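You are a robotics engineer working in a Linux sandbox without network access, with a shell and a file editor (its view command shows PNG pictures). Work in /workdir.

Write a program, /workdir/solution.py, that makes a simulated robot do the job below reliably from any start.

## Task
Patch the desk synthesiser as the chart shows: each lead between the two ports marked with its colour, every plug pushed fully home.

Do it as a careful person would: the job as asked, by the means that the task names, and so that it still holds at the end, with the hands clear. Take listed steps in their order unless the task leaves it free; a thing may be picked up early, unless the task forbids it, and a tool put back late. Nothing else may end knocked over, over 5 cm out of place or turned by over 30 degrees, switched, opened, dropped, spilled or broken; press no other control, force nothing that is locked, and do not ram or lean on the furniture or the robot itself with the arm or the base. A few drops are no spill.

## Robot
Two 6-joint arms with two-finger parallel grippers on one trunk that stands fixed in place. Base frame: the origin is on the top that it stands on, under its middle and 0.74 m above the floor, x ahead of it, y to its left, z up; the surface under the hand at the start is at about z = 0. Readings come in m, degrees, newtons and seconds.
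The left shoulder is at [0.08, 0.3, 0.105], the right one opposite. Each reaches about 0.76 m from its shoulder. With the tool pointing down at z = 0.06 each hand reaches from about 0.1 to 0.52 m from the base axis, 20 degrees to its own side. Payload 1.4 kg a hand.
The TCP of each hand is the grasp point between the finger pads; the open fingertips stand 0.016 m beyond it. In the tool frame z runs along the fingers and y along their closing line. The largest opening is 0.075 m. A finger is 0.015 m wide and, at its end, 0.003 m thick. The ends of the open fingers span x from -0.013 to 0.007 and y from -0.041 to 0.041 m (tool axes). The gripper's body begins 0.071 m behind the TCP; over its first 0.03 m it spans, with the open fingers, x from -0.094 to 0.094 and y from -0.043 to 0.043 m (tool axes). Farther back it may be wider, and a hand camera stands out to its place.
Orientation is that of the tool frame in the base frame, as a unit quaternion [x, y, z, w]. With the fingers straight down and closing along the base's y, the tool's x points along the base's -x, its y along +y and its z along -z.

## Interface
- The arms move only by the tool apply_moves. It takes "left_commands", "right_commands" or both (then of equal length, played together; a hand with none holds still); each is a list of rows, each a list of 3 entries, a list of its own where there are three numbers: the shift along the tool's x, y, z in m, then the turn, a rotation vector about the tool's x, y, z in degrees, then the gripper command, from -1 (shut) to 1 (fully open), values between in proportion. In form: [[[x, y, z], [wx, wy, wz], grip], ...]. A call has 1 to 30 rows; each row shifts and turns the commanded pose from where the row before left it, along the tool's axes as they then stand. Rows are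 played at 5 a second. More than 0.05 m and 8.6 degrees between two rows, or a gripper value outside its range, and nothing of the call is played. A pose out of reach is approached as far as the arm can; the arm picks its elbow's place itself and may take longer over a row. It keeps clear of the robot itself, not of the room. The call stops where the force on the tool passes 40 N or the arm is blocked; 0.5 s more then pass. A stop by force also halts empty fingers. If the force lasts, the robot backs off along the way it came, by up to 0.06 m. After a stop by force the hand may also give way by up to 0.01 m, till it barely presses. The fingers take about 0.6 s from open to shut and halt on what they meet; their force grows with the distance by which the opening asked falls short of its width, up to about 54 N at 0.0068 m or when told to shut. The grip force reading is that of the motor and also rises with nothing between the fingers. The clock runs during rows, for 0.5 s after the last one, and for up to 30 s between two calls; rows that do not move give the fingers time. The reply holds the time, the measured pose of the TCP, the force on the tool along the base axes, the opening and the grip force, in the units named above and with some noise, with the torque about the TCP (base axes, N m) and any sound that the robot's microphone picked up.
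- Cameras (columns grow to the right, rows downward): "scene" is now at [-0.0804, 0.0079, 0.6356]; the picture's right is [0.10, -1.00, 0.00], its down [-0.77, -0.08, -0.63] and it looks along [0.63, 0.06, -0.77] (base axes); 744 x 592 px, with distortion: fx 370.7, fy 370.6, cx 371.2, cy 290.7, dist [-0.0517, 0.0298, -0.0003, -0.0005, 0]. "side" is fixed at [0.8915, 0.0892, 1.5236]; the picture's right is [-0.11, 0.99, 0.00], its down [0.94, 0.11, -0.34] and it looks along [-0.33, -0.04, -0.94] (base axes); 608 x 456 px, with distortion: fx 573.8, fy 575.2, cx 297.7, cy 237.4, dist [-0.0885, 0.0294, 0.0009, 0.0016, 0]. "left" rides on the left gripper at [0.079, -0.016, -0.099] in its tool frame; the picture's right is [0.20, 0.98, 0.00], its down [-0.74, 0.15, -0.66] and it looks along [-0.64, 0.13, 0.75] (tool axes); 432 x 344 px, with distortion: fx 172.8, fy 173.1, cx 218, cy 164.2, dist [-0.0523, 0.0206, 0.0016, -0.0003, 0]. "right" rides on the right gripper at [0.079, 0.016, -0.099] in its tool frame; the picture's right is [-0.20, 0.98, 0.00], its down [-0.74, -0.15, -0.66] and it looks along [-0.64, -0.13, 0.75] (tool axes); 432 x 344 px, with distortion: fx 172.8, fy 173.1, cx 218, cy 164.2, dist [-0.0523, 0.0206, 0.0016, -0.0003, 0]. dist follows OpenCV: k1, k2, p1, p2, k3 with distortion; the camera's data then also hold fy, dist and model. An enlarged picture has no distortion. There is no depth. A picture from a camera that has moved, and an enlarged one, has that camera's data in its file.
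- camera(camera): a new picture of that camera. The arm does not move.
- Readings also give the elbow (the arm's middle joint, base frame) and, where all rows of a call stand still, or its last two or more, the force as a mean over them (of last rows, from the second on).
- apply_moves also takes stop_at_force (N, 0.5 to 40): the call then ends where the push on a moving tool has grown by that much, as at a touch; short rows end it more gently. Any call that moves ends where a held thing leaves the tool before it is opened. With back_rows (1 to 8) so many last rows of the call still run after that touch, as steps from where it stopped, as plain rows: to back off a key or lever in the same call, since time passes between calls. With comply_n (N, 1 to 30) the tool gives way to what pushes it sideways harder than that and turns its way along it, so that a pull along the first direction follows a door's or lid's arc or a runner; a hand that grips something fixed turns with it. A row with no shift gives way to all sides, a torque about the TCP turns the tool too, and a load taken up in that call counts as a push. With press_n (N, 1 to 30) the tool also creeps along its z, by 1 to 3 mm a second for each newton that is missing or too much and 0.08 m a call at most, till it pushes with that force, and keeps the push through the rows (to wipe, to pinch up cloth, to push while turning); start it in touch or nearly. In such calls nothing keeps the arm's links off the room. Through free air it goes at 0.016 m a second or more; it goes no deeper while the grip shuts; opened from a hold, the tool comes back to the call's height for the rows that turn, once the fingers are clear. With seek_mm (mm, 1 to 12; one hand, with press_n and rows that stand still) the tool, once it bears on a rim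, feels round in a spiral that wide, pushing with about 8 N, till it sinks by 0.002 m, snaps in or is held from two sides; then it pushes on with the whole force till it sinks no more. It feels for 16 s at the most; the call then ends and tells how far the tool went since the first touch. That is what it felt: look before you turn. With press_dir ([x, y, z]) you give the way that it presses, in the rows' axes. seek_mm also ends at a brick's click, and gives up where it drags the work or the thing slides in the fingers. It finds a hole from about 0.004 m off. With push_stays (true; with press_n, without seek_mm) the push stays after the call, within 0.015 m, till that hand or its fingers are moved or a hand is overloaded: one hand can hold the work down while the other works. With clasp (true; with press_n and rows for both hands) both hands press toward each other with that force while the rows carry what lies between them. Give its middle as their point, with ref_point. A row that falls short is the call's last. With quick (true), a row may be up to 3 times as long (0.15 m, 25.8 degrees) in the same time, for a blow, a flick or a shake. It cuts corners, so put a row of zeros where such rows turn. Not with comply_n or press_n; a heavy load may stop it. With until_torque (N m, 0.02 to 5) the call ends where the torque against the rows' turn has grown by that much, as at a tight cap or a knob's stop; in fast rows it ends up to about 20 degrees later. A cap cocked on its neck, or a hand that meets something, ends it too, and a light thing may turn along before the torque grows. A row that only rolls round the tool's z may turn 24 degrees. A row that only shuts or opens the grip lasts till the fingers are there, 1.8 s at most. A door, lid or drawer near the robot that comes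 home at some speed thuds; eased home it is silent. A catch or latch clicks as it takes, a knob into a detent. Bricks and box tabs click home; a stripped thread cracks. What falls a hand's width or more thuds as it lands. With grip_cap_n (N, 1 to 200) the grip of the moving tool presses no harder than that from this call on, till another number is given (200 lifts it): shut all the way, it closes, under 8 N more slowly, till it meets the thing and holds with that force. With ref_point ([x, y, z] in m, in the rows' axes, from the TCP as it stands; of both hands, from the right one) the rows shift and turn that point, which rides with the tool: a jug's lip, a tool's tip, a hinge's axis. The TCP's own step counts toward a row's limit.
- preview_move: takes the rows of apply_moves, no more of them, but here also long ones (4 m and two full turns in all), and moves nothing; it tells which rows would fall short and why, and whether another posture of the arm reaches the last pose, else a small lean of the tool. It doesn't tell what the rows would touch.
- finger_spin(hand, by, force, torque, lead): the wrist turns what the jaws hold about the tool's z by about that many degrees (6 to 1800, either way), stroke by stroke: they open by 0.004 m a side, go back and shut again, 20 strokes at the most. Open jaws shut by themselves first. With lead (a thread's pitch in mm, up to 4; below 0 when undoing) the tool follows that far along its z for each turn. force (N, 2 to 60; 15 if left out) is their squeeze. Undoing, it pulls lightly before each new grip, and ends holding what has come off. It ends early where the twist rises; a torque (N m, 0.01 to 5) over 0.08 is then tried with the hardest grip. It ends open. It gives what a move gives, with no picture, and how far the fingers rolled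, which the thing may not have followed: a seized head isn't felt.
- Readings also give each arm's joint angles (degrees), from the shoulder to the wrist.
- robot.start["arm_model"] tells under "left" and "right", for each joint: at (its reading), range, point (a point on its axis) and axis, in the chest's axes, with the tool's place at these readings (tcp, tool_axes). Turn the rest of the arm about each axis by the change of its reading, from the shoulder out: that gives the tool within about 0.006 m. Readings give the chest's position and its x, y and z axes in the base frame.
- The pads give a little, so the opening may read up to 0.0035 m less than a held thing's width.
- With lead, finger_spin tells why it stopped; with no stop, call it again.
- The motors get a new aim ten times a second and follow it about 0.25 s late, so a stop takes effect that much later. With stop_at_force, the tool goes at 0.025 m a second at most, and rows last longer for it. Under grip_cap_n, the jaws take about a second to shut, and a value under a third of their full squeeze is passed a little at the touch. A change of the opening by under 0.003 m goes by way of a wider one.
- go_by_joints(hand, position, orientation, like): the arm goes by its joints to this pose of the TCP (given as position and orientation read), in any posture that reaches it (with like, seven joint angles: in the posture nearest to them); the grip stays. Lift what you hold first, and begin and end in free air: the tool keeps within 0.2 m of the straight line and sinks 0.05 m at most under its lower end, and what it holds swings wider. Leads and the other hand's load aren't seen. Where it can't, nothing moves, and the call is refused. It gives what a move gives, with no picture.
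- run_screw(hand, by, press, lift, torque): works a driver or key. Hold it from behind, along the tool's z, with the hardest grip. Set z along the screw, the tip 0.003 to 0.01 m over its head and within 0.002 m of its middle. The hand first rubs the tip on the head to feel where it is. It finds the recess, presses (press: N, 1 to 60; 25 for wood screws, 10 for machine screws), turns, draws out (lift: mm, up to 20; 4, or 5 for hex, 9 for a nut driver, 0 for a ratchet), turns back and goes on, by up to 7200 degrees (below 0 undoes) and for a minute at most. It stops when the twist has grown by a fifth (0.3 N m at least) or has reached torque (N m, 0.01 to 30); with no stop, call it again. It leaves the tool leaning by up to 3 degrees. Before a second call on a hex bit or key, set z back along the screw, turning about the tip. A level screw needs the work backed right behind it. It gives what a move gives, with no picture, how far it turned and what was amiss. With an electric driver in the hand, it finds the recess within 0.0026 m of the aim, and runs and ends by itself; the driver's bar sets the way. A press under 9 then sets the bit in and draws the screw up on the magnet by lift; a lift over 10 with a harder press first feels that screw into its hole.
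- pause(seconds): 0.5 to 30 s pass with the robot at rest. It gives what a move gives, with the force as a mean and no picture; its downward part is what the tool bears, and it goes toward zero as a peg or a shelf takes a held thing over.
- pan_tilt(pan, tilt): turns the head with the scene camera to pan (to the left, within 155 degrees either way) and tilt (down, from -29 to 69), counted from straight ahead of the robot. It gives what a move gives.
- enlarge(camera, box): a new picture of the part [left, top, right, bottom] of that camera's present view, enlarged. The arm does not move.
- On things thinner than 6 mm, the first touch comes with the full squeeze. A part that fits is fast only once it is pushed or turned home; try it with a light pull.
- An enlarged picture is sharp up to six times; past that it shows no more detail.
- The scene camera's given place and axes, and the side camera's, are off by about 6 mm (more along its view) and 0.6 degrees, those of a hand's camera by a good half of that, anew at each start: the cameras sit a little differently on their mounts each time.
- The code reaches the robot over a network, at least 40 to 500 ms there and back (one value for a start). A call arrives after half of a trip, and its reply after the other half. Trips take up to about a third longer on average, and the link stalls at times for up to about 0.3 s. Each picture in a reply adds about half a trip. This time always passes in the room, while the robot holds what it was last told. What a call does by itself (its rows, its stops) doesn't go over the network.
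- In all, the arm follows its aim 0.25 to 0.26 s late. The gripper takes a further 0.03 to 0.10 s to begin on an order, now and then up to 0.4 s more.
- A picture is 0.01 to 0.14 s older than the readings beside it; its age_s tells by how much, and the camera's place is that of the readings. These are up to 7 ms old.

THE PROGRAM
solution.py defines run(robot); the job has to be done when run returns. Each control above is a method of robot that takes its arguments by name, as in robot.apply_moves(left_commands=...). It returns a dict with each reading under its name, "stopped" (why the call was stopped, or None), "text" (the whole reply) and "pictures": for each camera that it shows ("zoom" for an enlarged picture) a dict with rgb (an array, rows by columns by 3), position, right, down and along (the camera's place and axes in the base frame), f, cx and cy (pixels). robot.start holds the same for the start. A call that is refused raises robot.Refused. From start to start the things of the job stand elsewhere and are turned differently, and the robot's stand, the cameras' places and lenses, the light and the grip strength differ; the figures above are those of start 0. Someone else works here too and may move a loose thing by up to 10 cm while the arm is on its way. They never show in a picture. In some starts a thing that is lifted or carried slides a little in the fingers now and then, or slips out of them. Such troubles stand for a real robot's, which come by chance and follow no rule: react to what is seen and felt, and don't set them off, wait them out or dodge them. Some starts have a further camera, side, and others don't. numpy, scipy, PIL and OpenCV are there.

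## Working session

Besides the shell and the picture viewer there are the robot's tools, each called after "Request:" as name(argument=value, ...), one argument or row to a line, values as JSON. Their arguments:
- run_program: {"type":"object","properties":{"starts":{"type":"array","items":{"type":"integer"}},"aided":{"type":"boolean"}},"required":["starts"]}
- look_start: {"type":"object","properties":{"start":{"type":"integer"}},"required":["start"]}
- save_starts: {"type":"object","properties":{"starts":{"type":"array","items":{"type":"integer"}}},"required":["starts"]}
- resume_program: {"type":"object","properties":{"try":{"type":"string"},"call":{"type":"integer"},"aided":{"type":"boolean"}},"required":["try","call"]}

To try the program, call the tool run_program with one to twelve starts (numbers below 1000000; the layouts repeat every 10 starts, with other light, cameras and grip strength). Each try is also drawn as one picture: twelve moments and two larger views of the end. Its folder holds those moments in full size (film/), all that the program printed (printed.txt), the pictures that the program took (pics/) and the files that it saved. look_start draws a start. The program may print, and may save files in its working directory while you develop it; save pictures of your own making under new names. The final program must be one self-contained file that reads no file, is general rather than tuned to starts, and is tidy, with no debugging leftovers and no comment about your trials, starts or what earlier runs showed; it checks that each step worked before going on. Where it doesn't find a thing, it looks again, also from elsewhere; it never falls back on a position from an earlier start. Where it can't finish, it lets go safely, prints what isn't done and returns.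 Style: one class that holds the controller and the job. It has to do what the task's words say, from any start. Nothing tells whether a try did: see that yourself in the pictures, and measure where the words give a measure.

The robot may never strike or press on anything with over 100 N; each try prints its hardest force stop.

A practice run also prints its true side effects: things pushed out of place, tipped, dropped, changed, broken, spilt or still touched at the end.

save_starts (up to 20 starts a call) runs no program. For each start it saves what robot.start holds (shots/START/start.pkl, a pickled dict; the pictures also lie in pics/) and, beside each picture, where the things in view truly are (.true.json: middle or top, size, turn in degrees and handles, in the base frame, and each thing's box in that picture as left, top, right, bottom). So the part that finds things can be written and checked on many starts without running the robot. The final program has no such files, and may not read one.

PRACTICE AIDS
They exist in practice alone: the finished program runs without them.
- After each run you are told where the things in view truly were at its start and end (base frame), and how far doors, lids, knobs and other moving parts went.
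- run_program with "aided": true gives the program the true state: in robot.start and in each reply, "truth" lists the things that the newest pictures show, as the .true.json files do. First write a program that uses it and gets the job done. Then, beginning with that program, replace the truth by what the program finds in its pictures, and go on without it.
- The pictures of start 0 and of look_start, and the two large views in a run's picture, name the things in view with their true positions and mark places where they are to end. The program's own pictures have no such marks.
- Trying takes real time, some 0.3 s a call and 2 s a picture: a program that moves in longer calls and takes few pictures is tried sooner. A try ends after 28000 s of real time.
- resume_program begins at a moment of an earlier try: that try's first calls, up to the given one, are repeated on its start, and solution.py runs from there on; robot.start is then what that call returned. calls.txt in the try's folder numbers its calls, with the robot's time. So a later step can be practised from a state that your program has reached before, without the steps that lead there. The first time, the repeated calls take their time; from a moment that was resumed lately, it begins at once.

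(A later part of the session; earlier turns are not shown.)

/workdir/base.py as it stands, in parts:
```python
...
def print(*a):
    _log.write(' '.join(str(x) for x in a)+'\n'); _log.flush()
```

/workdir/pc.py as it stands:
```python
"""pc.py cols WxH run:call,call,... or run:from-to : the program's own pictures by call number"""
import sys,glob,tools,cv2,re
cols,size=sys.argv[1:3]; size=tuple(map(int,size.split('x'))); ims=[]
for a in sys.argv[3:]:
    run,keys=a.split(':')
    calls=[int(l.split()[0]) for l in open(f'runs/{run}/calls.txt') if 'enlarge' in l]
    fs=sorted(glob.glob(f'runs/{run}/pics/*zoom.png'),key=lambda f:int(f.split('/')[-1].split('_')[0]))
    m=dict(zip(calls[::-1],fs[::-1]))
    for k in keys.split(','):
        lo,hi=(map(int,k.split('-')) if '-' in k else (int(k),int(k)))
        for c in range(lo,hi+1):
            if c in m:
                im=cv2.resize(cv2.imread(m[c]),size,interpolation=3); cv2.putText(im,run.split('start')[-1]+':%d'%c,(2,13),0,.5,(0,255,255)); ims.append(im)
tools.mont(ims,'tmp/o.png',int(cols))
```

View /workdir/tmp/o0.png

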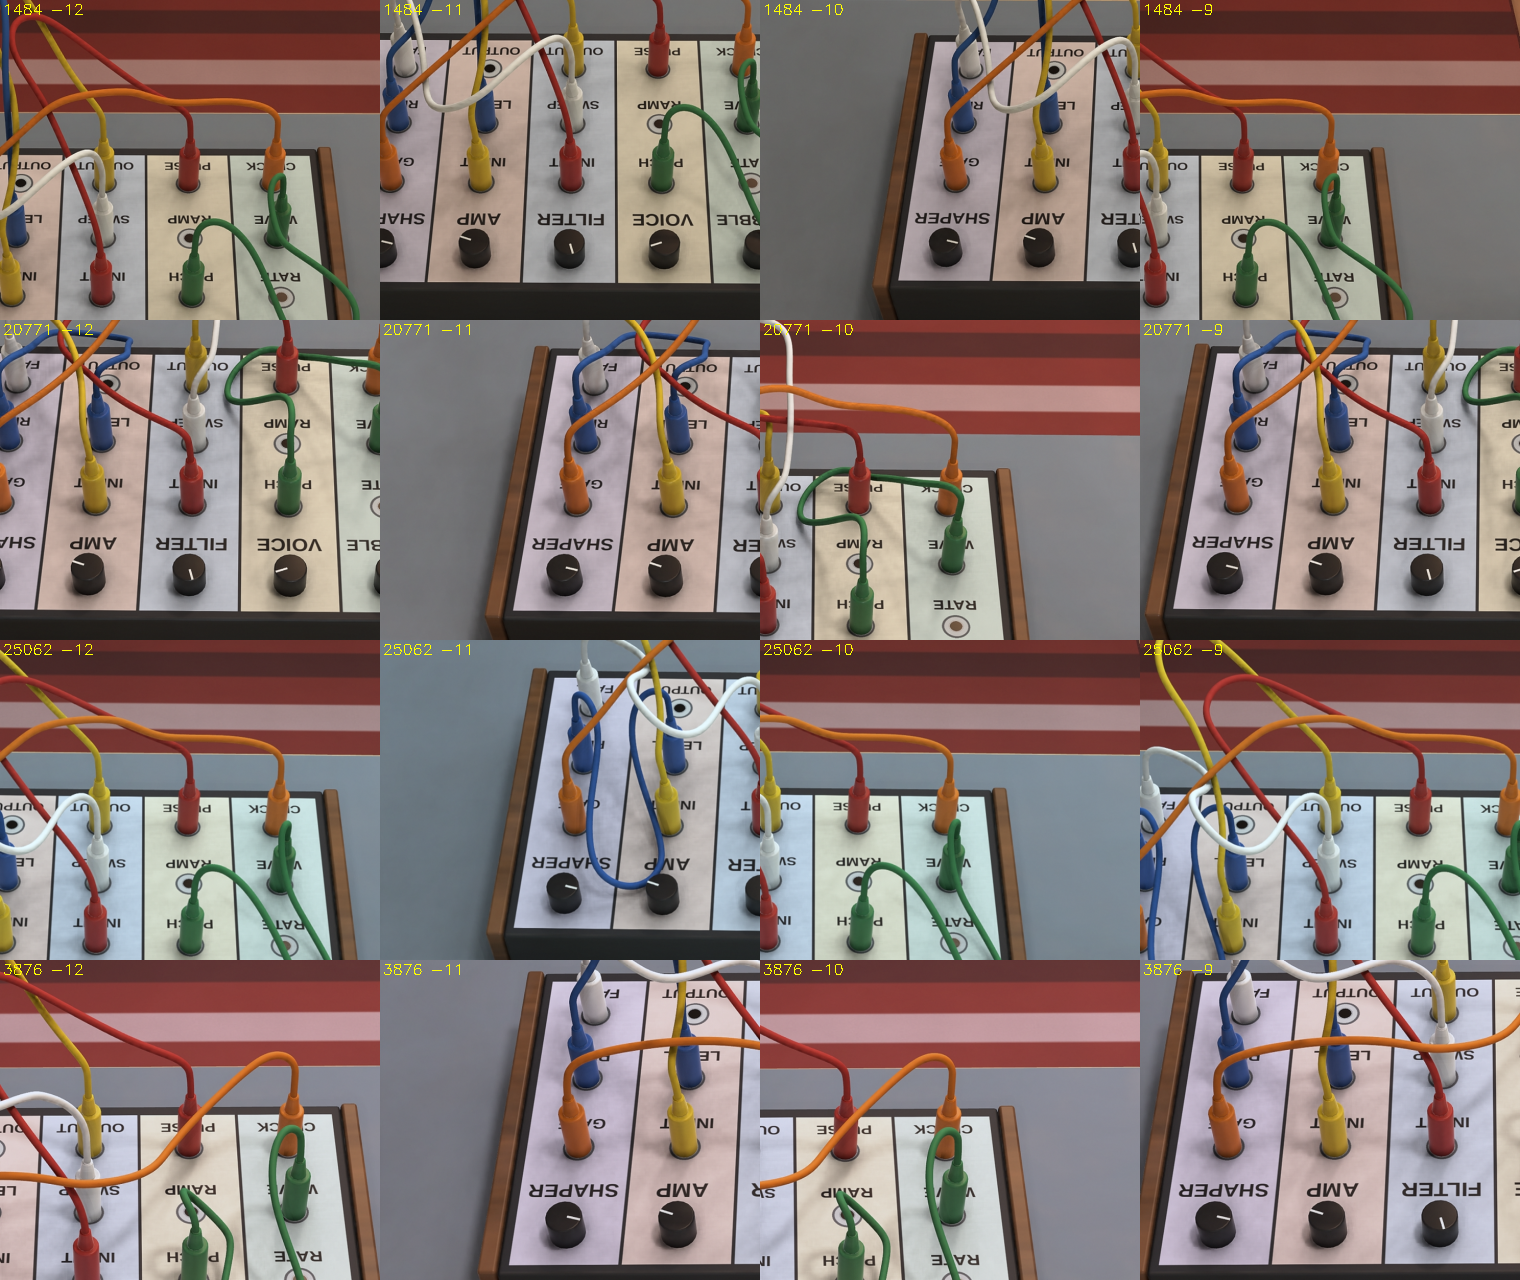

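View /workdir/tmp/o1.png

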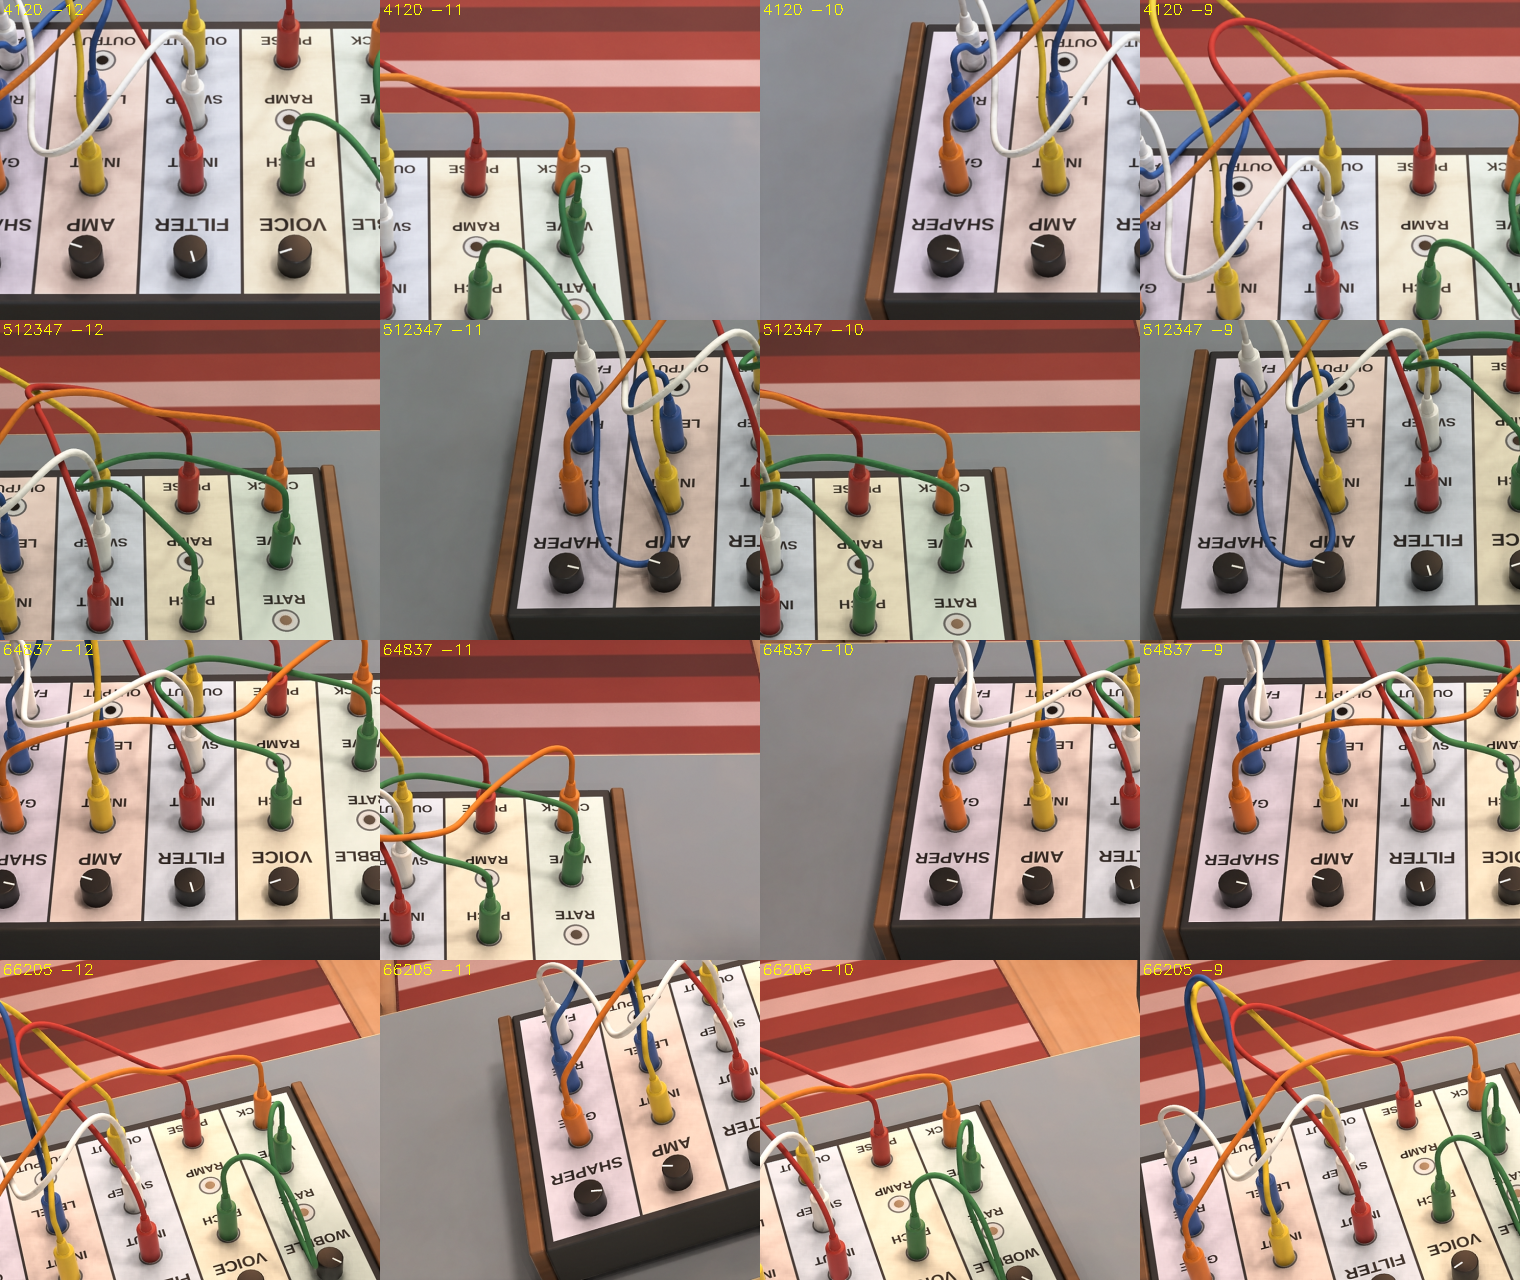

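View /workdir/tmp/o2.png

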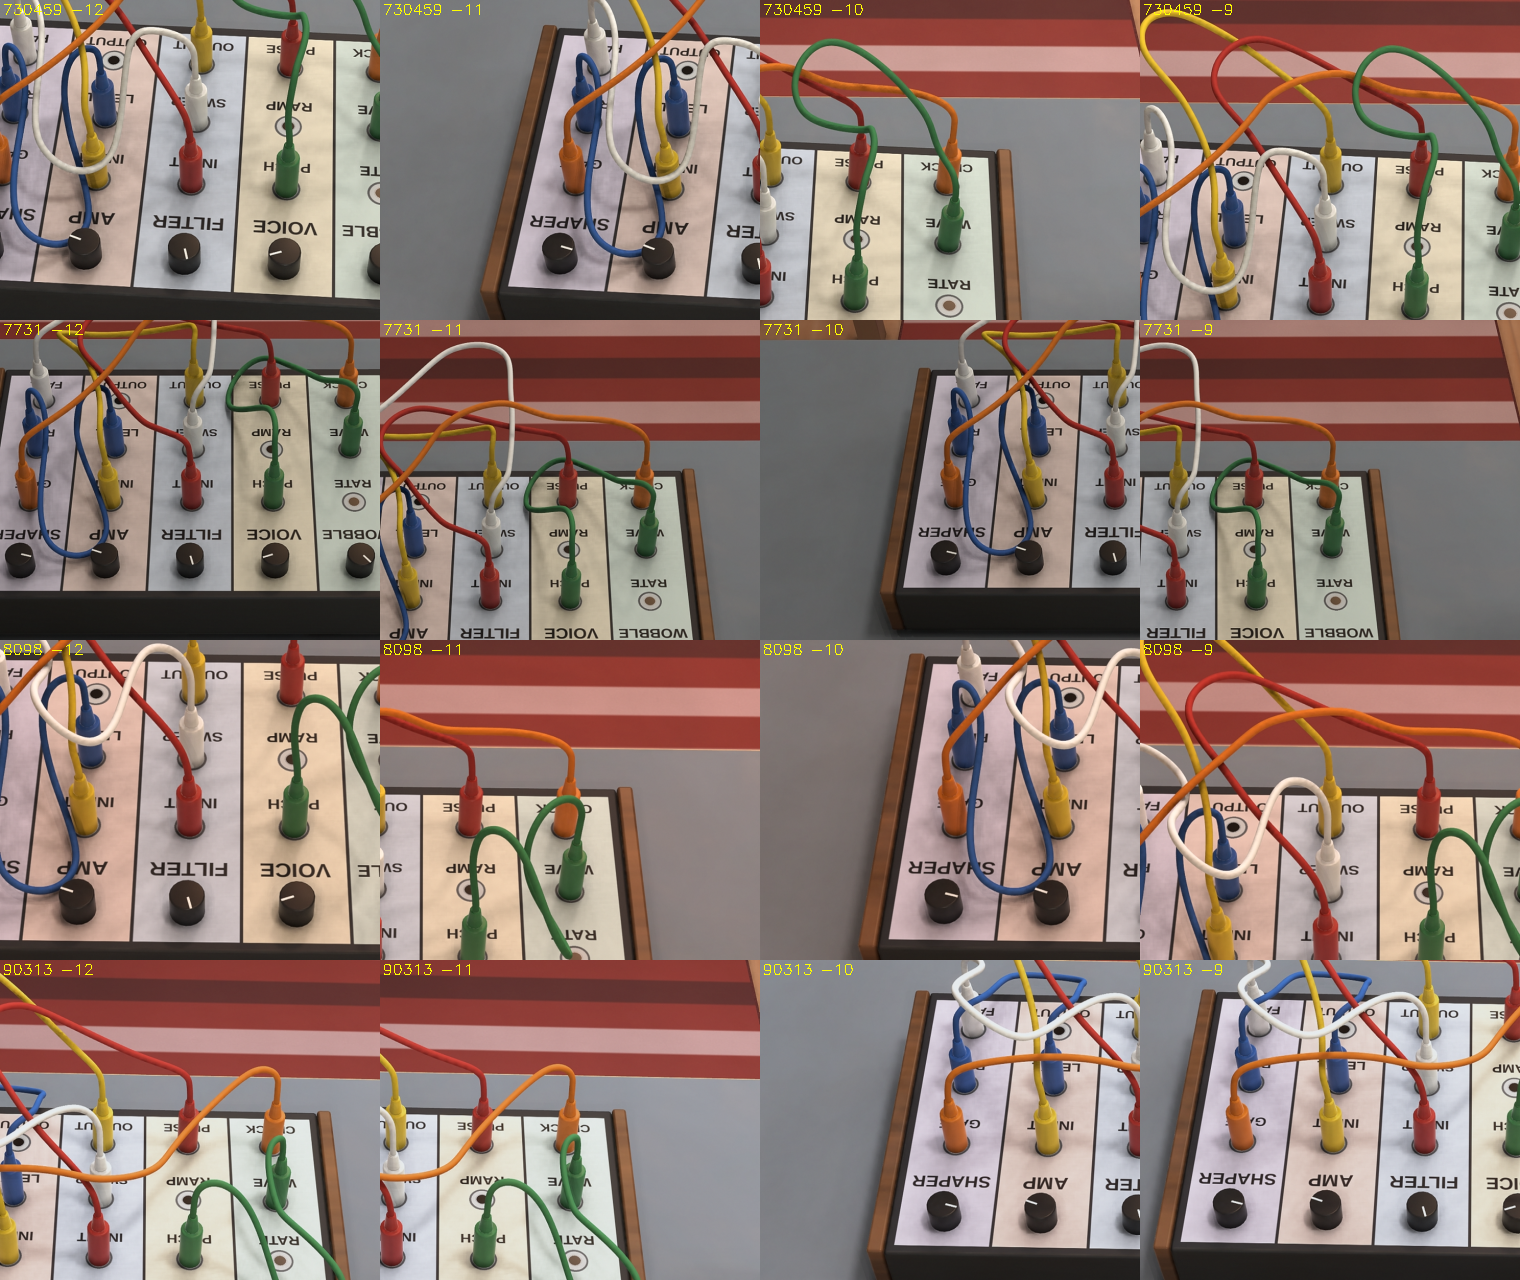

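```bash
cd /workdir; grep -n "go_by_joints" runs/040_start730459/calls.txt | cut -c1-220; wc -l runs/040_start730459/calls.txt; tail -2 runs/040_start730459/calls.txt | cut -c1-200; grep -n "go_by_joints" runs/040_start512347/calls.txt | cut -c1-220; grep -n "fell short" solution.py
```

```text
322:322 499.6 s go_by_joints
324:324 503.2 s go_by_joints
326:326 507.1 s go_by_joints
681:681 967.9 s go_by_joints
683:683 971.5 s go_by_joints
685:685 975.4 s go_by_joints
989:989 1372.7 s go_by_joints
991:991 1376.2 s go_by_joints
1243:1243 1682.3 s go_by_joints
1262:1262 1722.6 s go_by_joints
1285:1285 1775.2 s go_by_joints
1308:1308 1825.6 s go_by_joints
1398:1398 1950.4 s go_by_joints
1414:1414 1988.2 s go_by_joints
1436:1436 2040.5 s go_by_joints
1516:1516 2153.1 s go_by_joints
1841 runs/040_start730459/calls.txt
1840 2605.6 s enlarge
1841 2606.1 s enlarge
283:283 388.0 s go_by_joints
285:285 391.3 s go_by_joints
287:287 394.8 s go_by_joints
633:633 784.9 s go_by_joints
635:635 788.2 s go_by_joints
637:637 791.7 s go_by_joints
679:679 829.7 s go_by_joints
305:                raise Setback(f"the {arm.hand} arm fell short: {stopped or 'out of reach'}")
```

```bash
cd /workdir; sed -n 1,420p solution.py
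```

```text
"""Patches the desk synthesiser as its chart shows.

The printed ports of the panel are the reference for all cameras and both arms.
One hand takes a plug at a slant and holds it up, and the other catches the plug
that hangs from it, so that no loose end trails over the panel. Each hand stands
its plug upright, steers it into its port by sight and pushes it till it snaps.
A plug that is not held well for its own port is stood in a free one and taken anew.
Lengths are in metres and angles in radians, unless they are marked with DEG.
"""
import contextlib
import itertools
from types import SimpleNamespace

import cv2
import numpy as np
from scipy.interpolate import interp1d
from scipy.ndimage import maximum_filter
from scipy.optimize import least_squares, linear_sum_assignment
from scipy.spatial.distance import cdist
from scipy.spatial.transform import Rotation

DEG = np.pi / 180
X, Y, Z = np.eye(3)
HANDS = {"left": 1, "right": -1}

# Arm: link lengths, the tool seen from the wrist, joint ranges and stiffness (N m).
SHOULDER_OUT, UPPER_ARM, FOREARM, WRIST = 0.02, 0.2641, 0.2522, 0.0739
TOOL = np.array([0.044, 0, 0.1663])
JOINT_LOW = np.array([-120, -22, 20, -87, -87, -117]) * DEG
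JOINT_HIGH = np.array([120, 100, 150, 87, 87, 117]) * DEG
STIFFNESS = np.array([80, 80, 80, 10, 10, 10])
SAG = np.array([1.1, 1.8, 1.1]) * DEG  # of shoulder, elbow and wrist, for each metre of the hand's lever
GIVE = 0.0003  # how far the fingers yield to each newton beyond what the readings tell

# Synthesiser, in a frame at its middle port: five columns of three ports.
PANEL_Z, MAT_Z = 0.055, 0.009
PORTS = np.array([[0.048 * row, 0.058 * col, 0] for col in range(-2, 3) for row in range(-1, 2)])
# The corners of its case, of a side cheek, of half its row of knobs and of the mat under it.
CASE = np.array([[-0.128, -0.15, -1], [0.08, 0.15, 0]])
CHEEK = np.array([[-0.132, 0.15, -1], [0.084, 0.162, 0.004]])
KNOBS = np.array([[-0.114, -1, -1], [-0.094, 0.126, 0.017]])
MAT = np.array([[-0.18, -0.405, -1], [0.163, 0.405, -0.046]])

# Chart, in the plane of its sheet: a dot for each port, then the dots of the legend.
SHEET_AXES = np.array([[0.5, 0, 0.866], [0, 1, 0], [-0.866, 0, 0.5]])
SHEET_DOTS = np.array([[-0.2 + 0.0432 * row, -0.177 + 0.0522 * col, 0]
                       for col in range(5) for row in range(3)]
                      + [[-0.2525 + 0.042 * row, 0.075, 0] for row in range(6)])

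# Plug: its point is the shoulder between body and shaft, its axis runs to the tip.
SHAFT, SHAFT_RADIUS, BODY, BODY_RADIUS, TAIL = 0.03, 0.0031, 0.028, 0.007, 0.038
CABLE, SPAN = 0.3, 0.265  # a cable's length, and how far apart its ends may be without straining it
DROP, TRAIL = 0.338, 0.07  # a plug hangs this far below and behind its mate, held level
ALOFT = 0.15  # a tip this high above the panel clears the loops of finished leads
PINCH = np.array([-0.001, 0, 0.0105])  # where the fingers hold the middle of a plug's body
HOOKS = np.array([PINCH, [0, 0, -0.09], [0.085, 0, -0.106]])  # fingers, gripper and camera, which may catch a cable
STEADY = 0.016  # this deep in a port, a plug stands by itself
MOUTH = 0.0014  # a tip this far from a hole's middle still slides in
BODY_SIDES, SHAFT_SIDES, SHOULDER, TIP = slice(0, 16), slice(16, 30), slice(34, 38), slice(42, 49)  # of its outline

# Angles between the fingers and a held plug, positive with its tip on the camera's side.
SLANTS = np.array([33, 40, 46, 50, 53, 56, 65, 75, 90, 105, 120, -60, -75, -90, -105, -120]) * DEG
STANDS = (SLANTS > 0) & (SLANTS < 60 * DEG)  # those at which it can be stood in a port
HEADINGS = np.arange(-180, 180, 5) * DEG

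# Lead colours: hue and its spread in degrees, and the least saturation.
COLOURS = {"red": (3, 11, 0.42), "orange": (24, 10, 0.55), "yellow": (50, 13, 0.42),
           "green": (122, 35, 0.22), "blue": (219, 20, 0.33), "white": None}


class Setback(Exception):
    """A step did not work; the job looks again and may try it anew."""


def norm(v):
    return np.linalg.norm(v, axis=-1)


def dot(a, b):
    return (a * b).sum(-1)


def unit(v):
    return v / np.maximum(norm(v), 1e-12)[..., None]


def ramp(x, low, high):
    return np.clip((x - low) / (high - low), 0, 1)


def turn(axis, angle):
    """Rotation matrices about one axis, for any array of angles."""
    cross = np.cross(np.eye(3), axis)
    angle = np.asarray(angle)[..., None, None]
    return np.eye(3) + np.sin(angle) * cross + (1 - np.cos(angle)) * (cross @ cross)


def pose(place, axes=np.eye(3)):
    place = np.asarray(place)
    frame = np.zeros(np.broadcast_shapes(place.shape[:-1], axes.shape[:-2]) + (4, 4))
    frame[..., :3, :3], frame[..., :3, 3], frame[..., 3, 3] = axes, place, 1
    return frame


def twist(motion):
    """The pose made of a shift and a rotation vector."""
    return pose(motion[:3], Rotation.from_rotvec(motion[3:]).as_matrix())


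def aimed(heading, lean):
    """Tool axes with the fingers leaning from straight down toward a heading, the camera behind them."""
    return turn(Z, heading) @ turn(Y, np.pi - np.asarray(lean))


def shifted(frame, shift):
    return pose(frame[..., :3, 3] + shift, frame[..., :3, :3])


def out_of(frame, points):
    return points @ frame[:3, :3].T + frame[:3, 3]


def into(frame, points):
    return (points - frame[:3, 3]) @ frame[:3, :3]


def grid(*ranges):
    return np.stack(np.meshgrid(*ranges, indexing="ij"), -1)


def box_distance(points, low, high):
    beyond = np.maximum(low - points, points - high)
    return norm(np.maximum(beyond, 0)) + np.minimum(beyond.max(-1), 0)


def line_distance(points, start, end):
    along = np.clip((points - start) @ (end - start) / dot(end - start, end - start), 0, 1)
    return norm(points - start - along[..., None] * (end - start))


def project(view, points):
    local = into(view.frame, points)
    return local[..., :2] / np.maximum(local[..., 2:], 1e-3) * view.f + view.centre


def sample(view, image, points):
    """The values of an image of this view at points in the room; zero outside it."""
    pixels = project(view, points).reshape(-1, 2).astype(np.float32)
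    padded = np.pad(np.clip(pixels, -9, 9999), ((0, -len(pixels) % 256), (0, 0)))
    values = cv2.remap(image, padded.reshape(-1, 256, 2), None, cv2.INTER_LINEAR)
    return values.reshape(len(padded), -1)[:len(pixels)].reshape(points.shape[:-1] + image.shape[2:])


def in_picture(view, points):
    pixels = project(view, points)
    return ((pixels > 1) & (pixels < np.array(view.rgb.shape[1::-1]) - 2)).all(-1)


class Patcher:
    """The controller of both arms and the patching job."""

    def __init__(self, robot):
        self.robot = robot
        self.troubles = Setback, robot.Refused
        self.reading = robot.start
        self.random = np.random.default_rng(0)
        self.lenses = dict(robot.start["pictures"])
        self.whites = {camera: np.full(3, 255, np.float32) for camera in self.lenses}
        self.scene_fix = np.eye(4)
        self.synth = self.mat = None
        self.chart = pose([0.265, 0, 0], SHEET_AXES)  # kept clear of, widely, till it has been seen
        self.marks = []
        self.overview = []
        self.plugs = []
        self.wanted = {}
        self.crowding = np.zeros(len(PORTS))
        self.arms = {}
        for hand, side in HANDS.items():
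            base = np.array(robot.start["arm_model"][hand]["point"][0]) * [1, 1, 0]
            arm = SimpleNamespace(hand=hand, side=side, base=base + robot.start["chest position"],
                                  grip=1.0, held=None, errors=np.zeros(18), sightings=[])
            arm.command = self.read_pose(arm)
            arm.mount = np.linalg.inv(arm.command) @ self.camera_pose(self.lenses[hand])
            self.arms[hand] = arm

    # Kinematics

    @staticmethod
    def chain(arm, joints):
        """The tool's pose, and a point and the axis of each joint."""
        swing, shoulder, elbow, bend, wag, roll = np.moveaxis(joints, -1, 0)
        plane = turn(Z, swing)
        points = [arm.base + 0 * plane[..., 0], arm.base + SHOULDER_OUT * plane[..., 0]]
        for length, pitch in zip((UPPER_ARM, FOREARM, WRIST), np.cumsum([shoulder, elbow, bend], 0)):
            link = plane @ turn(Y, pitch)
            points.append(points[-1] + length * link[..., 2])
        tool = link @ turn(X, -wag) @ turn(Z, roll)
        axes = [plane[..., 2]] + [plane[..., 1]] * 3 + [-link[..., 0], tool[..., 2]]
        return pose(points[-1] + tool @ TOOL, tool), np.stack(points + points[-1:], -2), np.stack(axes, -2)

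    @staticmethod
    def solve(arm, tool):
        """The joint angles for tool poses; the elbow comes out straight beyond reach."""
        wrist = tool[..., :3, 3] - tool[..., :3, :3] @ TOOL - arm.base
        swing = np.arctan2(wrist[..., 1], wrist[..., 0])
        axes = turn(Z, -swing) @ tool[..., :3, :3]
        pitch = np.arctan2(axes[..., 0, 2], axes[..., 2, 2]) % (2 * np.pi)
        wag = np.arcsin(np.clip(axes[..., 1, 2], -1, 1))
        roll = np.arctan2(axes[..., 1, 0], axes[..., 1, 1])
        out = norm(wrist[..., :2]) - SHOULDER_OUT - WRIST * np.sin(pitch)
        up = wrist[..., 2] - WRIST * np.cos(pitch)
        fold = (out ** 2 + up ** 2 - UPPER_ARM ** 2 - FOREARM ** 2) / (2 * UPPER_ARM * FOREARM)
        elbow = np.arccos(np.clip(fold, -1, 1))
        shoulder = np.arctan2(out, up) - np.arctan2(FOREARM * np.sin(elbow), UPPER_ARM + FOREARM * np.cos(elbow))
        return np.stack([swing, shoulder, elbow, pitch - shoulder - elbow, wag, roll], -1)

    def joint_errors(self, arm, joints, errors):
        """How far the joints truly are from their readings: offsets, and sag under the hand."""
        tool, points, axes = self.chain(arm, joints)
        weight = (tool @ [-0.035, 0, -0.1, 1])[..., None, :3]
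        lever = dot(np.cross(weight - points, -Z), axes)
        return errors[:6] + lever * np.r_[0, SAG + errors[6:9], 0, 0]

    def true_pose(self, arm, joints, errors=None):
        errors = arm.errors if errors is None else errors
        return shifted(self.chain(arm, joints + self.joint_errors(arm, joints, errors))[0], errors[9:12])

    def joints_for(self, arm, tool):
        """The joint readings at which the tool truly has these poses."""
        joints = self.solve(arm, shifted(tool, -arm.errors[9:12]))
        return joints - self.joint_errors(arm, joints - arm.errors[:6], arm.errors)

    def joints_near(self, arm, tool):
        """Joint readings for a pose as near to this one as reach, joint ranges and the chart allow."""
        def harm(joints):
            return np.maximum(self.brush(arm, joints), 0.0025)

        leans = np.arange(0, 60, 2) * DEG
        aims = pose(tool[:3, 3], turn(unit(np.cross(tool[:3, 3] - arm.base, Z)), leans) @ tool[:3, :3])
        joints = self.joints_for(arm, aims)
        strained = (joints[:, 2] < JOINT_LOW[2] + 6 * DEG) | (joints[:, 3] > JOINT_HIGH[3])
        aim = aims[np.argmin(leans + 10 * strained + 100 * harm(joints))]
        for _ in range(4):
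            joints = np.clip(self.joints_for(arm, aim), JOINT_LOW, JOINT_HIGH)
            aim = shifted(aim, (tool - self.true_pose(arm, joints))[:3, 3] * (joints[2] > JOINT_LOW[2]))
        swung = joints + np.arange(12)[:, None] * [arm.side * DEG, 0, 0, 0, 0, 0]
        return swung[harm(swung).argmin()]

    def read_pose(self, arm):
        axes = Rotation.from_quat(self.reading[arm.hand + "_orientation"]).as_matrix()
        return pose(self.reading[arm.hand + "_position"], axes)

    def joints(self, arm):
        """The joints as read, less the play by which the first one trails its motor."""
        joints = self.solve(arm, self.read_pose(arm))
        joints[0] -= 0.16 * DEG * np.tanh((self.solve(arm, arm.command)[0] - joints[0]) / (0.1 * DEG))
        return joints

    def tool(self, arm):
        return self.true_pose(arm, self.joints(arm))

    def opening(self, arm):
        return self.reading[arm.hand + "_gripper_width"]

    def other(self, arm):
        return next(each for each in self.arms.values() if each is not arm)

    def holder(self, plug):
        return next((arm for arm in self.arms.values() if arm.held is plug), None)

    # Motion

    def play(self, arm, path, step=0.042, swing=7.8 * DEG, eased=False):
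        """Sends the arm along straight pieces between sets of joint angles; eased, nothing is set swinging."""
        def hops(joints):
            poses = np.r_[[arm.command], self.chain(arm, joints)[0]]
            changes = np.linalg.inv(poses[:-1]) @ poses[1:]
            return changes[:, :3, 3], Rotation.from_matrix(changes[:, :3, :3]).as_rotvec()

        corners = np.array([self.solve(arm, arm.command), *path])
        fine = interp1d(np.linspace(0, 1, len(corners)), corners, axis=0)(np.linspace(0, 1, 20 * len(path) + 1))
        shifts, turns = hops(fine[1:])
        need = np.cumsum(np.r_[0, np.maximum(norm(shifts) / step, norm(turns) / swing) + 1e-6])
        shares = np.linspace(0, 1, int(max(2 * need[-1], 24) if eased else need[-1]) + 2)[1:]
        shares -= eased * np.sin(2 * np.pi * shares) / (2 * np.pi)
        shifts, turns = hops(interp1d(need / need[-1], fine, axis=0)(np.clip(shares, 0, 1)))
        rows = [[shift, vector, arm.grip] for shift, vector in zip(shifts.tolist(), (turns / DEG).tolist())]
        for first in range(0, len(rows), 30):
            self.send(arm, rows[first:first + 30])

    def send(self, arm, rows):
        """Plays rows. An arm that falls short is told anew to be where it is; only a port may hold it back."""
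        self.reading = self.robot.apply_moves(**{arm.hand + "_commands": rows})
        self.overview = []
        for shift, vector, _ in rows:
            arm.command = arm.command @ twist(np.r_[shift, np.radians(vector)])
        stopped = self.reading["stopped"]
        if stopped or "out of reach" in self.reading["text"]:
            arm.command = self.read_pose(arm)
            with contextlib.suppress(self.robot.Refused):
                self.robot.go_by_joints(hand=arm.hand, like=self.reading[arm.hand + "_joint angles"],
                                        position=self.reading[arm.hand + "_position"],
                                        orientation=self.reading[arm.hand + "_orientation"])
            if not (stopped and arm.held and arm.held.port is not None):
                raise Setback(f"the {arm.hand} arm fell short: {stopped or 'out of reach'}")
        for each in self.arms.values():
            if each.held and self.opening(each) < 0.009:
                raise Setback(f"the {each.held.colour} plug has slipped from the {each.hand} hand")

    def set_fingers(self, arm, opening):
        arm.grip = float(2 * opening / 0.075 - 1)
        self.send(arm, [[[0, 0, 0], [0, 0, 0], arm.grip]] * 2)

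    def steer(self, arm, now, goal, give=1.0):
        """One step that moves the command by what the tool lacks, never far past where it is."""
        lack = Rotation.from_matrix(goal[:3, :3] @ now[:3, :3].T).as_rotvec()
        axes = Rotation.from_rotvec(lack).as_matrix() @ arm.command[:3, :3]
        wish = self.solve(arm, pose(arm.command[:3, 3] + goal[:3, 3] - now[:3, 3], axes))
        there, lead = self.joints_for(arm, goal), give * np.array([1.2, 1.5, 1.8, 2.5, 2.5, 2]) * DEG
        self.play(arm, [np.clip(wish, there - lead, there + lead)], 0.008, 3 * DEG)

    def settle(self, arm, goal, tolerance, tries=6):
        for _ in range(tries):
            if norm(self.tool(arm)[:3, 3] - goal[:3, 3]) < tolerance:
                break
            self.steer(arm, self.tool(arm), goal)
        return norm(self.tool(arm)[:3, 3] - goal[:3, 3])

    def glide(self, arm, goal, step=0.012, share=1.0):
        """Moves the tool along a straight line, all the way or a share of it."""
        start = self.tool(arm)
        change = Rotation.from_matrix(start[:3, :3].T @ goal[:3, :3]).as_rotvec()
        shares = np.linspace(0, share, 6)[1:, None]
        poses = pose(start[:3, 3] + shares * (goal - start)[:3, 3],
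                     start[:3, :3] @ Rotation.from_rotvec(shares * change).as_matrix())
        self.play(arm, [self.joints_near(arm, each) for each in poses], step, 6 * DEG)

    def travel(self, arm, goal):
        """Moves to a set of joint angles by a short way that keeps clear of things."""
        start = self.joints(arm)
        shares = (1 - np.cos(np.linspace(0, np.pi, 31))) / 2
        bends = np.sin(np.pi * shares[:, None] * [1, 2, 3]) / [1, 1.5, 3]
        line = start + shares[:, None] * (goal - start)
        ends = self.clearance(arm, line[[0, -1]], self.opening(arm), arm.held)
        room = np.minimum(0.022 if arm.held else 0.035,
                          np.minimum(ends[0] + 0.12 * shares, ends[1] + 0.12 * shares[::-1]) - 0.002)
        best, spread = np.zeros((1, 3, 6)), np.array([5, 7, 9, 12, 12, 12]) * DEG
        for _ in range(8):
            paths = np.clip(line + bends @ best, JOINT_LOW, JOINT_HIGH)
            tools = self.true_pose(arm, paths)
            lack = np.maximum(room - self.clearance(arm, paths, self.opening(arm), arm.held), 0)
            span = self.span(arm, tools)
            strain = np.maximum(span - max(SPAN, span[0, 0], span[0, -1]), 0)
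            trouble = (lack * (1 + lack / 0.01) + 3 * self.brush(arm, paths) + strain + self.tangle(tools)).sum(1)
            length = (norm(np.diff(tools[..., :3, 3], axis=1)) + 0.05 * norm(np.diff(paths, axis=1))).sum(1)
            order = np.argsort(10 * trouble + length)
            if len(best) == 1 and trouble[0] < 0.003:
                break
            keep = best[order[:4]]
            best = np.r_[keep, keep[self.random.integers(len(keep), size=36)]
                         + self.random.normal(size=(36, 3, 6)) * spread]
            spread = spread * 0.72
        self.play(arm, paths[order[0], 1:], 0.022 if arm.held else 0.04)

    def reach(self, arm, goal, opening):
        """Brings an empty hand to a set of joint angles, with the other arm out of the way unless it holds a plug."""
        if not self.other(arm).held:
            self.rest(self.other(arm))
        arm.grip = float(2 * opening / 0.075 - 1)
        self.travel(arm, goal)

    def rest(self, arm):
        """Draws the arm back to its own side, out of the head camera's way."""
        joints = np.array([0, -12, 82, 70, 0, 0]) * DEG
        if abs(self.joints(arm) - joints).max() > 4 * DEG:
            self.travel(arm, joints)

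    # Keeping clear

    @staticmethod
    def hand_balls(arm, opening, laden):
        """Balls (x, y, z, radius) that fill the fingers, the gripper, its camera and a held plug."""
        balls = [(0.085, -0.017 * arm.side, -0.106, 0.02), (-0.044, 0, -0.12, 0.034), (-0.044, 0, -0.166, 0.04)]
        balls += [(x, -0.2 * x * arm.side, -0.108, 0.008) for x in (0.01, 0.03, 0.05)]
        balls += [(x, y, -0.08, 0.021) for x in (-0.075, -0.044, -0.013) for y in (-0.026, 0.026)]
        for back in (0.002, 0.009, 0.02, 0.035, 0.055):
            radius = 0.0015 + 0.14 * back
            for x in np.linspace(0.007 - radius, 1.5 * radius - 0.006 - 1.1 * back, 2 + int(back / 0.02)):
                balls += [(x, side * (opening / 2 + radius), 0.016 - back, radius) for side in (-1, 1)]
        if laden:
            balls += [(*arm.grasp.point + t * arm.grasp.axis, 0.005) for t in (0, 0.013, 0.026)]
        return np.array(balls)

    def clearance(self, arm, joints, opening, skip=None, working=False):
        """The least gap between the hand and other things; working fingers may come nearer to the ground."""
        tools, balls = self.true_pose(arm, joints), self.hand_balls(arm, opening, arm.held and not working)
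        points = (balls[:, :3] @ np.swapaxes(tools[..., :3, :3], -1, -2) + tools[..., None, :3, 3]).astype("f4")
        local = into(self.synth, points)
        gaps = np.minimum(points[..., 2], box_distance(into(self.mat, points), *MAT))
        gaps = np.minimum(gaps, box_distance(local, *CASE))
        if working:
            gaps = gaps + 0.008 * ramp(balls[:, 2], -0.07, -0.01)
        else:
            other = self.other(arm)
            links = self.chain(other, self.joints(other))[1]
            gaps = np.minimum(gaps, np.minimum(line_distance(points, *links[2:4]),
                                               line_distance(points, *links[3:5])) - 0.06)
            bulk = self.hand_balls(other, self.opening(other), other.held)
            apart = cdist(points.reshape(-1, 3), out_of(self.tool(other), bulk[:, :3])) - bulk[:, 3]
            gaps = np.minimum(gaps, apart.min(1).reshape(gaps.shape) - 0.01)
        mirrored = np.where(Y, abs(local), local)
        gaps = np.minimum(gaps, box_distance(mirrored, *CHEEK))
        gaps = np.minimum(gaps, box_distance(mirrored, *KNOBS))
        gaps = np.minimum(gaps, self.chart_distance(points) - (0 if self.wanted else 0.035))
        gaps = np.minimum(gaps, norm(points[..., :2] - arm.base[:2]) - 0.12)
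        for plug in self.plugs:
            if plug is not skip and plug.point is not None and not self.holder(plug):
                gaps = np.minimum(gaps, line_distance(points, plug.point + 0.023 * plug.axis,
                                                      plug.point - TAIL * plug.axis) - BODY_RADIUS)
        return (gaps - balls[:, 3]).min(-1)
```

```bash
cd /workdir; sed -n 1200,1320p runs/040_start730459/calls.txt | awk '{printf "%s:%s:%s  ", $1,$2,substr($4,1,5)} END{print ""}'; python3 pc.py 6 260x210 040_start730459:1190-1335; python3 -c "
import cv2; print(cv2.imread('tmp/o.png').shape)"
```

```text
1200:1641.1:apply  1201:1641.3:enlar  1202:1642.8:apply  1203:1643.0:enlar  1204:1644.5:apply  1205:1644.7:enlar  1206:1646.2:apply  1207:1646.4:enlar  1208:1648.0:apply  1209:1651.2:apply  1210:1651.5:enlar  1211:1652.0:enlar  1212:1652.5:enlar  1213:1653.1:enlar  1214:1653.7:enlar  1215:1654.2:enlar  1216:1654.8:enlar  1217:1655.3:enlar  1218:1655.9:enlar  1219:1656.4:enlar  1220:1657.0:enlar  1221:1657.6:enlar  1222:1658.2:enlar  1223:1658.8:enlar  1224:1659.3:enlar  1225:1659.9:enlar  1226:1663.9:apply  1227:1666.1:apply  1228:1666.4:enlar  1229:1666.7:enlar  1230:1668.5:apply  1231:1669.7:apply  1232:1670.6:apply  1233:1671.6:apply  1234:1672.5:apply  1235:1673.9:apply  1236:1675.1:apply  1237:1676.0:apply  1238:1677.0:apply  1239:1678.0:apply  1240:1678.9:apply  1241:1679.9:apply  1242:1681.3:apply  1243:1682.3:go_by  1244:1684.5:apply  1245:1686.1:apply  1246:1686.3:enlar  1247:1687.5:apply  1248:1687.8:enlar  1249:1695.0:apply  1250:1696.4:apply  1251:1702.1:apply  1252:1705.5:apply  1253:1710.3:pause  1254:1710.5:enlar  1255:1710.9:enlar  1256:1715.1:apply  1257:1715.3:enlar  1258:1715.7:enlar  1259:1718.7:apply  1260:1720.7:apply  1261:1721.7:apply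  1262:1722.6:go_by  1263:1723.8:apply  1264:1728.6:apply  1265:1732.2:apply  1266:1737.0:pause  1267:1737.2:enlar  1268:1737.6:enlar  1269:1741.2:apply  1270:1746.0:pause  1271:1746.2:enlar  1272:1746.6:enlar  1273:1753.3:apply  1274:1753.6:enlar  1275:1753.9:enlar  1276:1761.0:pause  1277:1761.2:enlar  1278:1761.6:enlar  1279:1767.8:pause  1280:1768.1:enlar  1281:1768.5:enlar  1282:1771.3:apply  1283:1773.2:apply  1284:1774.2:apply  1285:1775.2:go_by  1286:1776.3:apply  1287:1781.2:apply  1288:1784.8:apply  1289:1789.5:pause  1290:1789.8:enlar  1291:1790.1:enlar  1292:1793.2:apply  1293:1797.9:pause  1294:1798.1:enlar  1295:1798.5:enlar  1296:1805.0:apply  1297:1805.2:enlar  1298:1805.6:enlar  1299:1811.2:pause  1300:1811.5:enlar  1301:1811.8:enlar  1302:1818.0:pause  1303:1818.3:enlar  1304:1818.7:enlar  1305:1821.7:apply  1306:1823.6:apply  1307:1824.6:apply  1308:1825.6:go_by  1309:1826.7:apply  1310:1832.0:apply  1311:1832.5:enlar  1312:1832.9:enlar  1313:1838.0:apply  1314:1838.3:enlar  1315:1841.7:apply  1316:1842.0:enlar  1317:1842.3:enlar  1318:1844.6:apply  1319:1844.9:enlar  1320:1845.2:enlar  
(2100, 1560, 3)
```

View /workdir/runs/040_start730459/film.png

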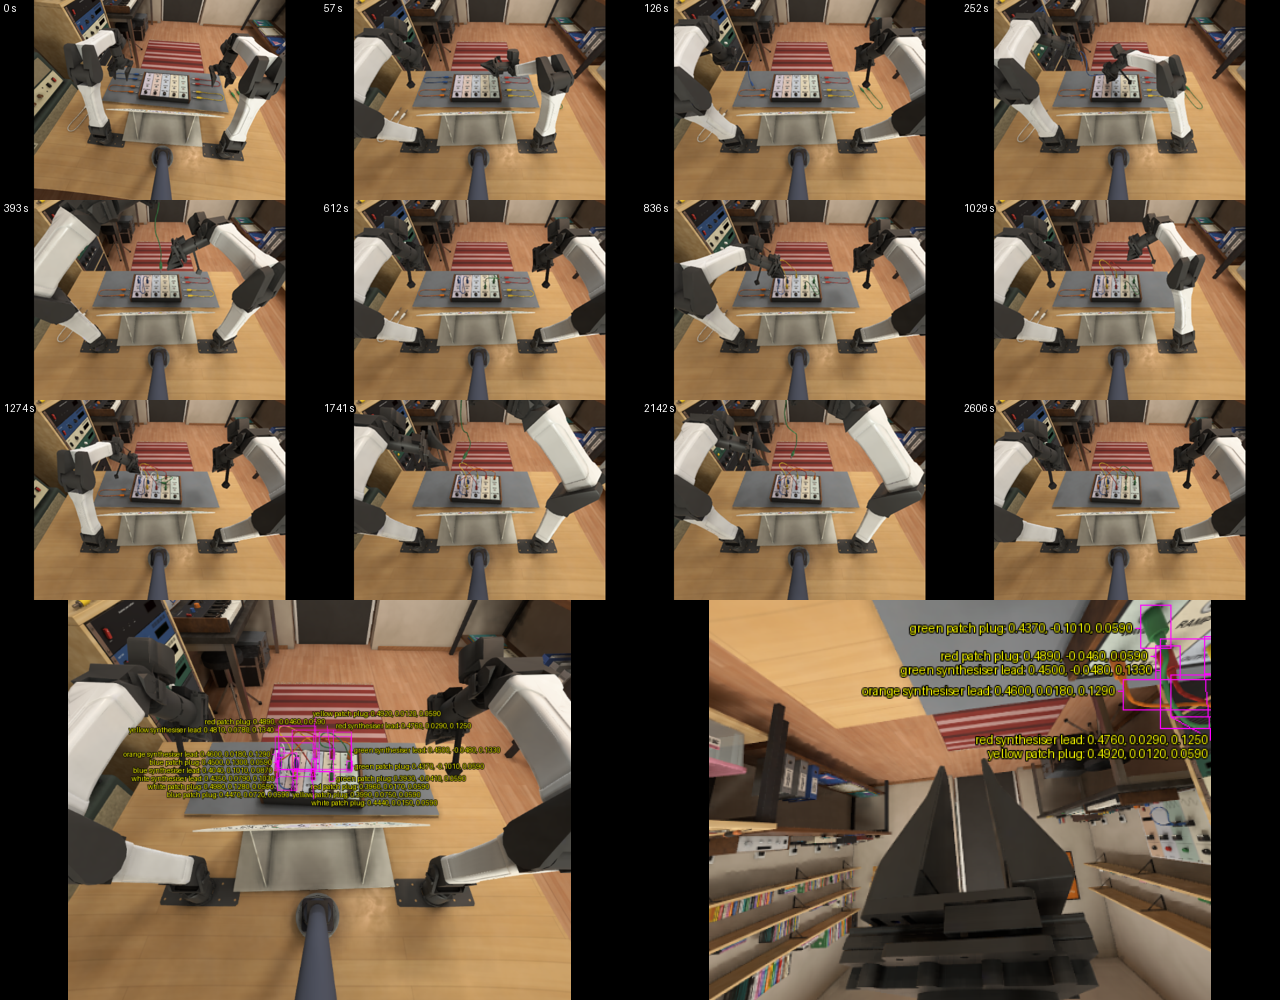

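```bash
cd /workdir; sed -n 960,1200p runs/040_start730459/calls.txt | awk '{printf "%s:%s ", $1,substr($4,1,2)} END{print ""}'; python3 pc.py 7 222x180 040_start730459:985-1130; python3 -c "
import cv2; print(cv2.imread('tmp/o.png').shape)"
```

```text
960:ap 961:en 962:ap 963:en 964:ap 965:en 966:ap 967:en 968:ap 969:en 970:ap 971:ap 972:en 973:en 974:ap 975:ap 976:en 977:en 978:ap 979:ap 980:ap 981:ap 982:ap 983:ap 984:ap 985:ap 986:ap 987:ap 988:ap 989:go 990:ap 991:go 992:ap 993:en 994:ap 995:en 996:en 997:en 998:ap 999:en 1000:ap 1001:en 1002:en 1003:ap 1004:ap 1005:ap 1006:ap 1007:ap 1008:ap 1009:en 1010:en 1011:ap 1012:ap 1013:ap 1014:ap 1015:ap 1016:ap 1017:ap 1018:ap 1019:ap 1020:ap 1021:ap 1022:ap 1023:ap 1024:ap 1025:ap 1026:ap 1027:ap 1028:ap 1029:ap 1030:ap 1031:ap 1032:ap 1033:ap 1034:ap 1035:ap 1036:ap 1037:ap 1038:ap 1039:ap 1040:ap 1041:en 1042:ap 1043:en 1044:ap 1045:en 1046:ap 1047:en 1048:ap 1049:en 1050:ap 1051:ap 1052:en 1053:en 1054:en 1055:en 1056:en 1057:en 1058:en 1059:ap 1060:en 1061:en 1062:ap 1063:ap 1064:ap 1065:ap 1066:ap 1067:ap 1068:ap 1069:ap 1070:ap 1071:ap 1072:ap 1073:pa 1074:en 1075:en 1076:ap 1077:en 1078:en 1079:pa 1080:en 1081:en 1082:pa 1083:en 1084:en 1085:ap 1086:ap 1087:ap 1088:en 1089:en 1090:ap 1091:en 1092:en 1093:ap 1094:ap 1095:ap 1096:en 1097:en 1098:ap 1099:en 1100:ap 1101:en 1102:en 1103:ap 1104:ap 1105:ap 1106:en 1107:en 1108:ap 1109:ap 1110:ap 1111:ap 1112:ap 1113:ap 1114:ap 1115:ap 1116:ap 1117:ap 1118:ap 1119:ap 1120:ap 1121:ap 1122:ap 1123:ap 1124:ap 1125:ap 1126:ap 1127:ap 1128:en 1129:en 1130:ap 1131:ap 1132:ap 1133:ap 1134:ap 1135:ap 1136:ap 1137:ap 1138:ap 1139:ap 1140:ap 1141:ap 1142:ap 1143:ap 1144:ap 1145:ap 1146:ap 1147:ap 1148:ap 1149:ap 1150:ap 1151:ap 1152:ap 1153:ap 1154:ap 1155:ap 1156:ap 1157:en 1158:ap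 1159:en 1160:ap 1161:en 1162:ap 1163:en 1164:ap 1165:en 1166:ap 1167:ap 1168:en 1169:en 1170:en 1171:ap 1172:en 1173:ap 1174:en 1175:en 1176:ap 1177:en 1178:en 1179:ap 1180:ap 1181:ap 1182:ap 1183:ap 1184:ap 1185:ap 1186:ap 1187:ap 1188:ap 1189:ap 1190:ap 1191:ap 1192:ap 1193:ap 1194:ap 1195:ap 1196:ap 1197:ap 1198:ap 1199:en 1200:ap 
(1260, 1554, 3)
```

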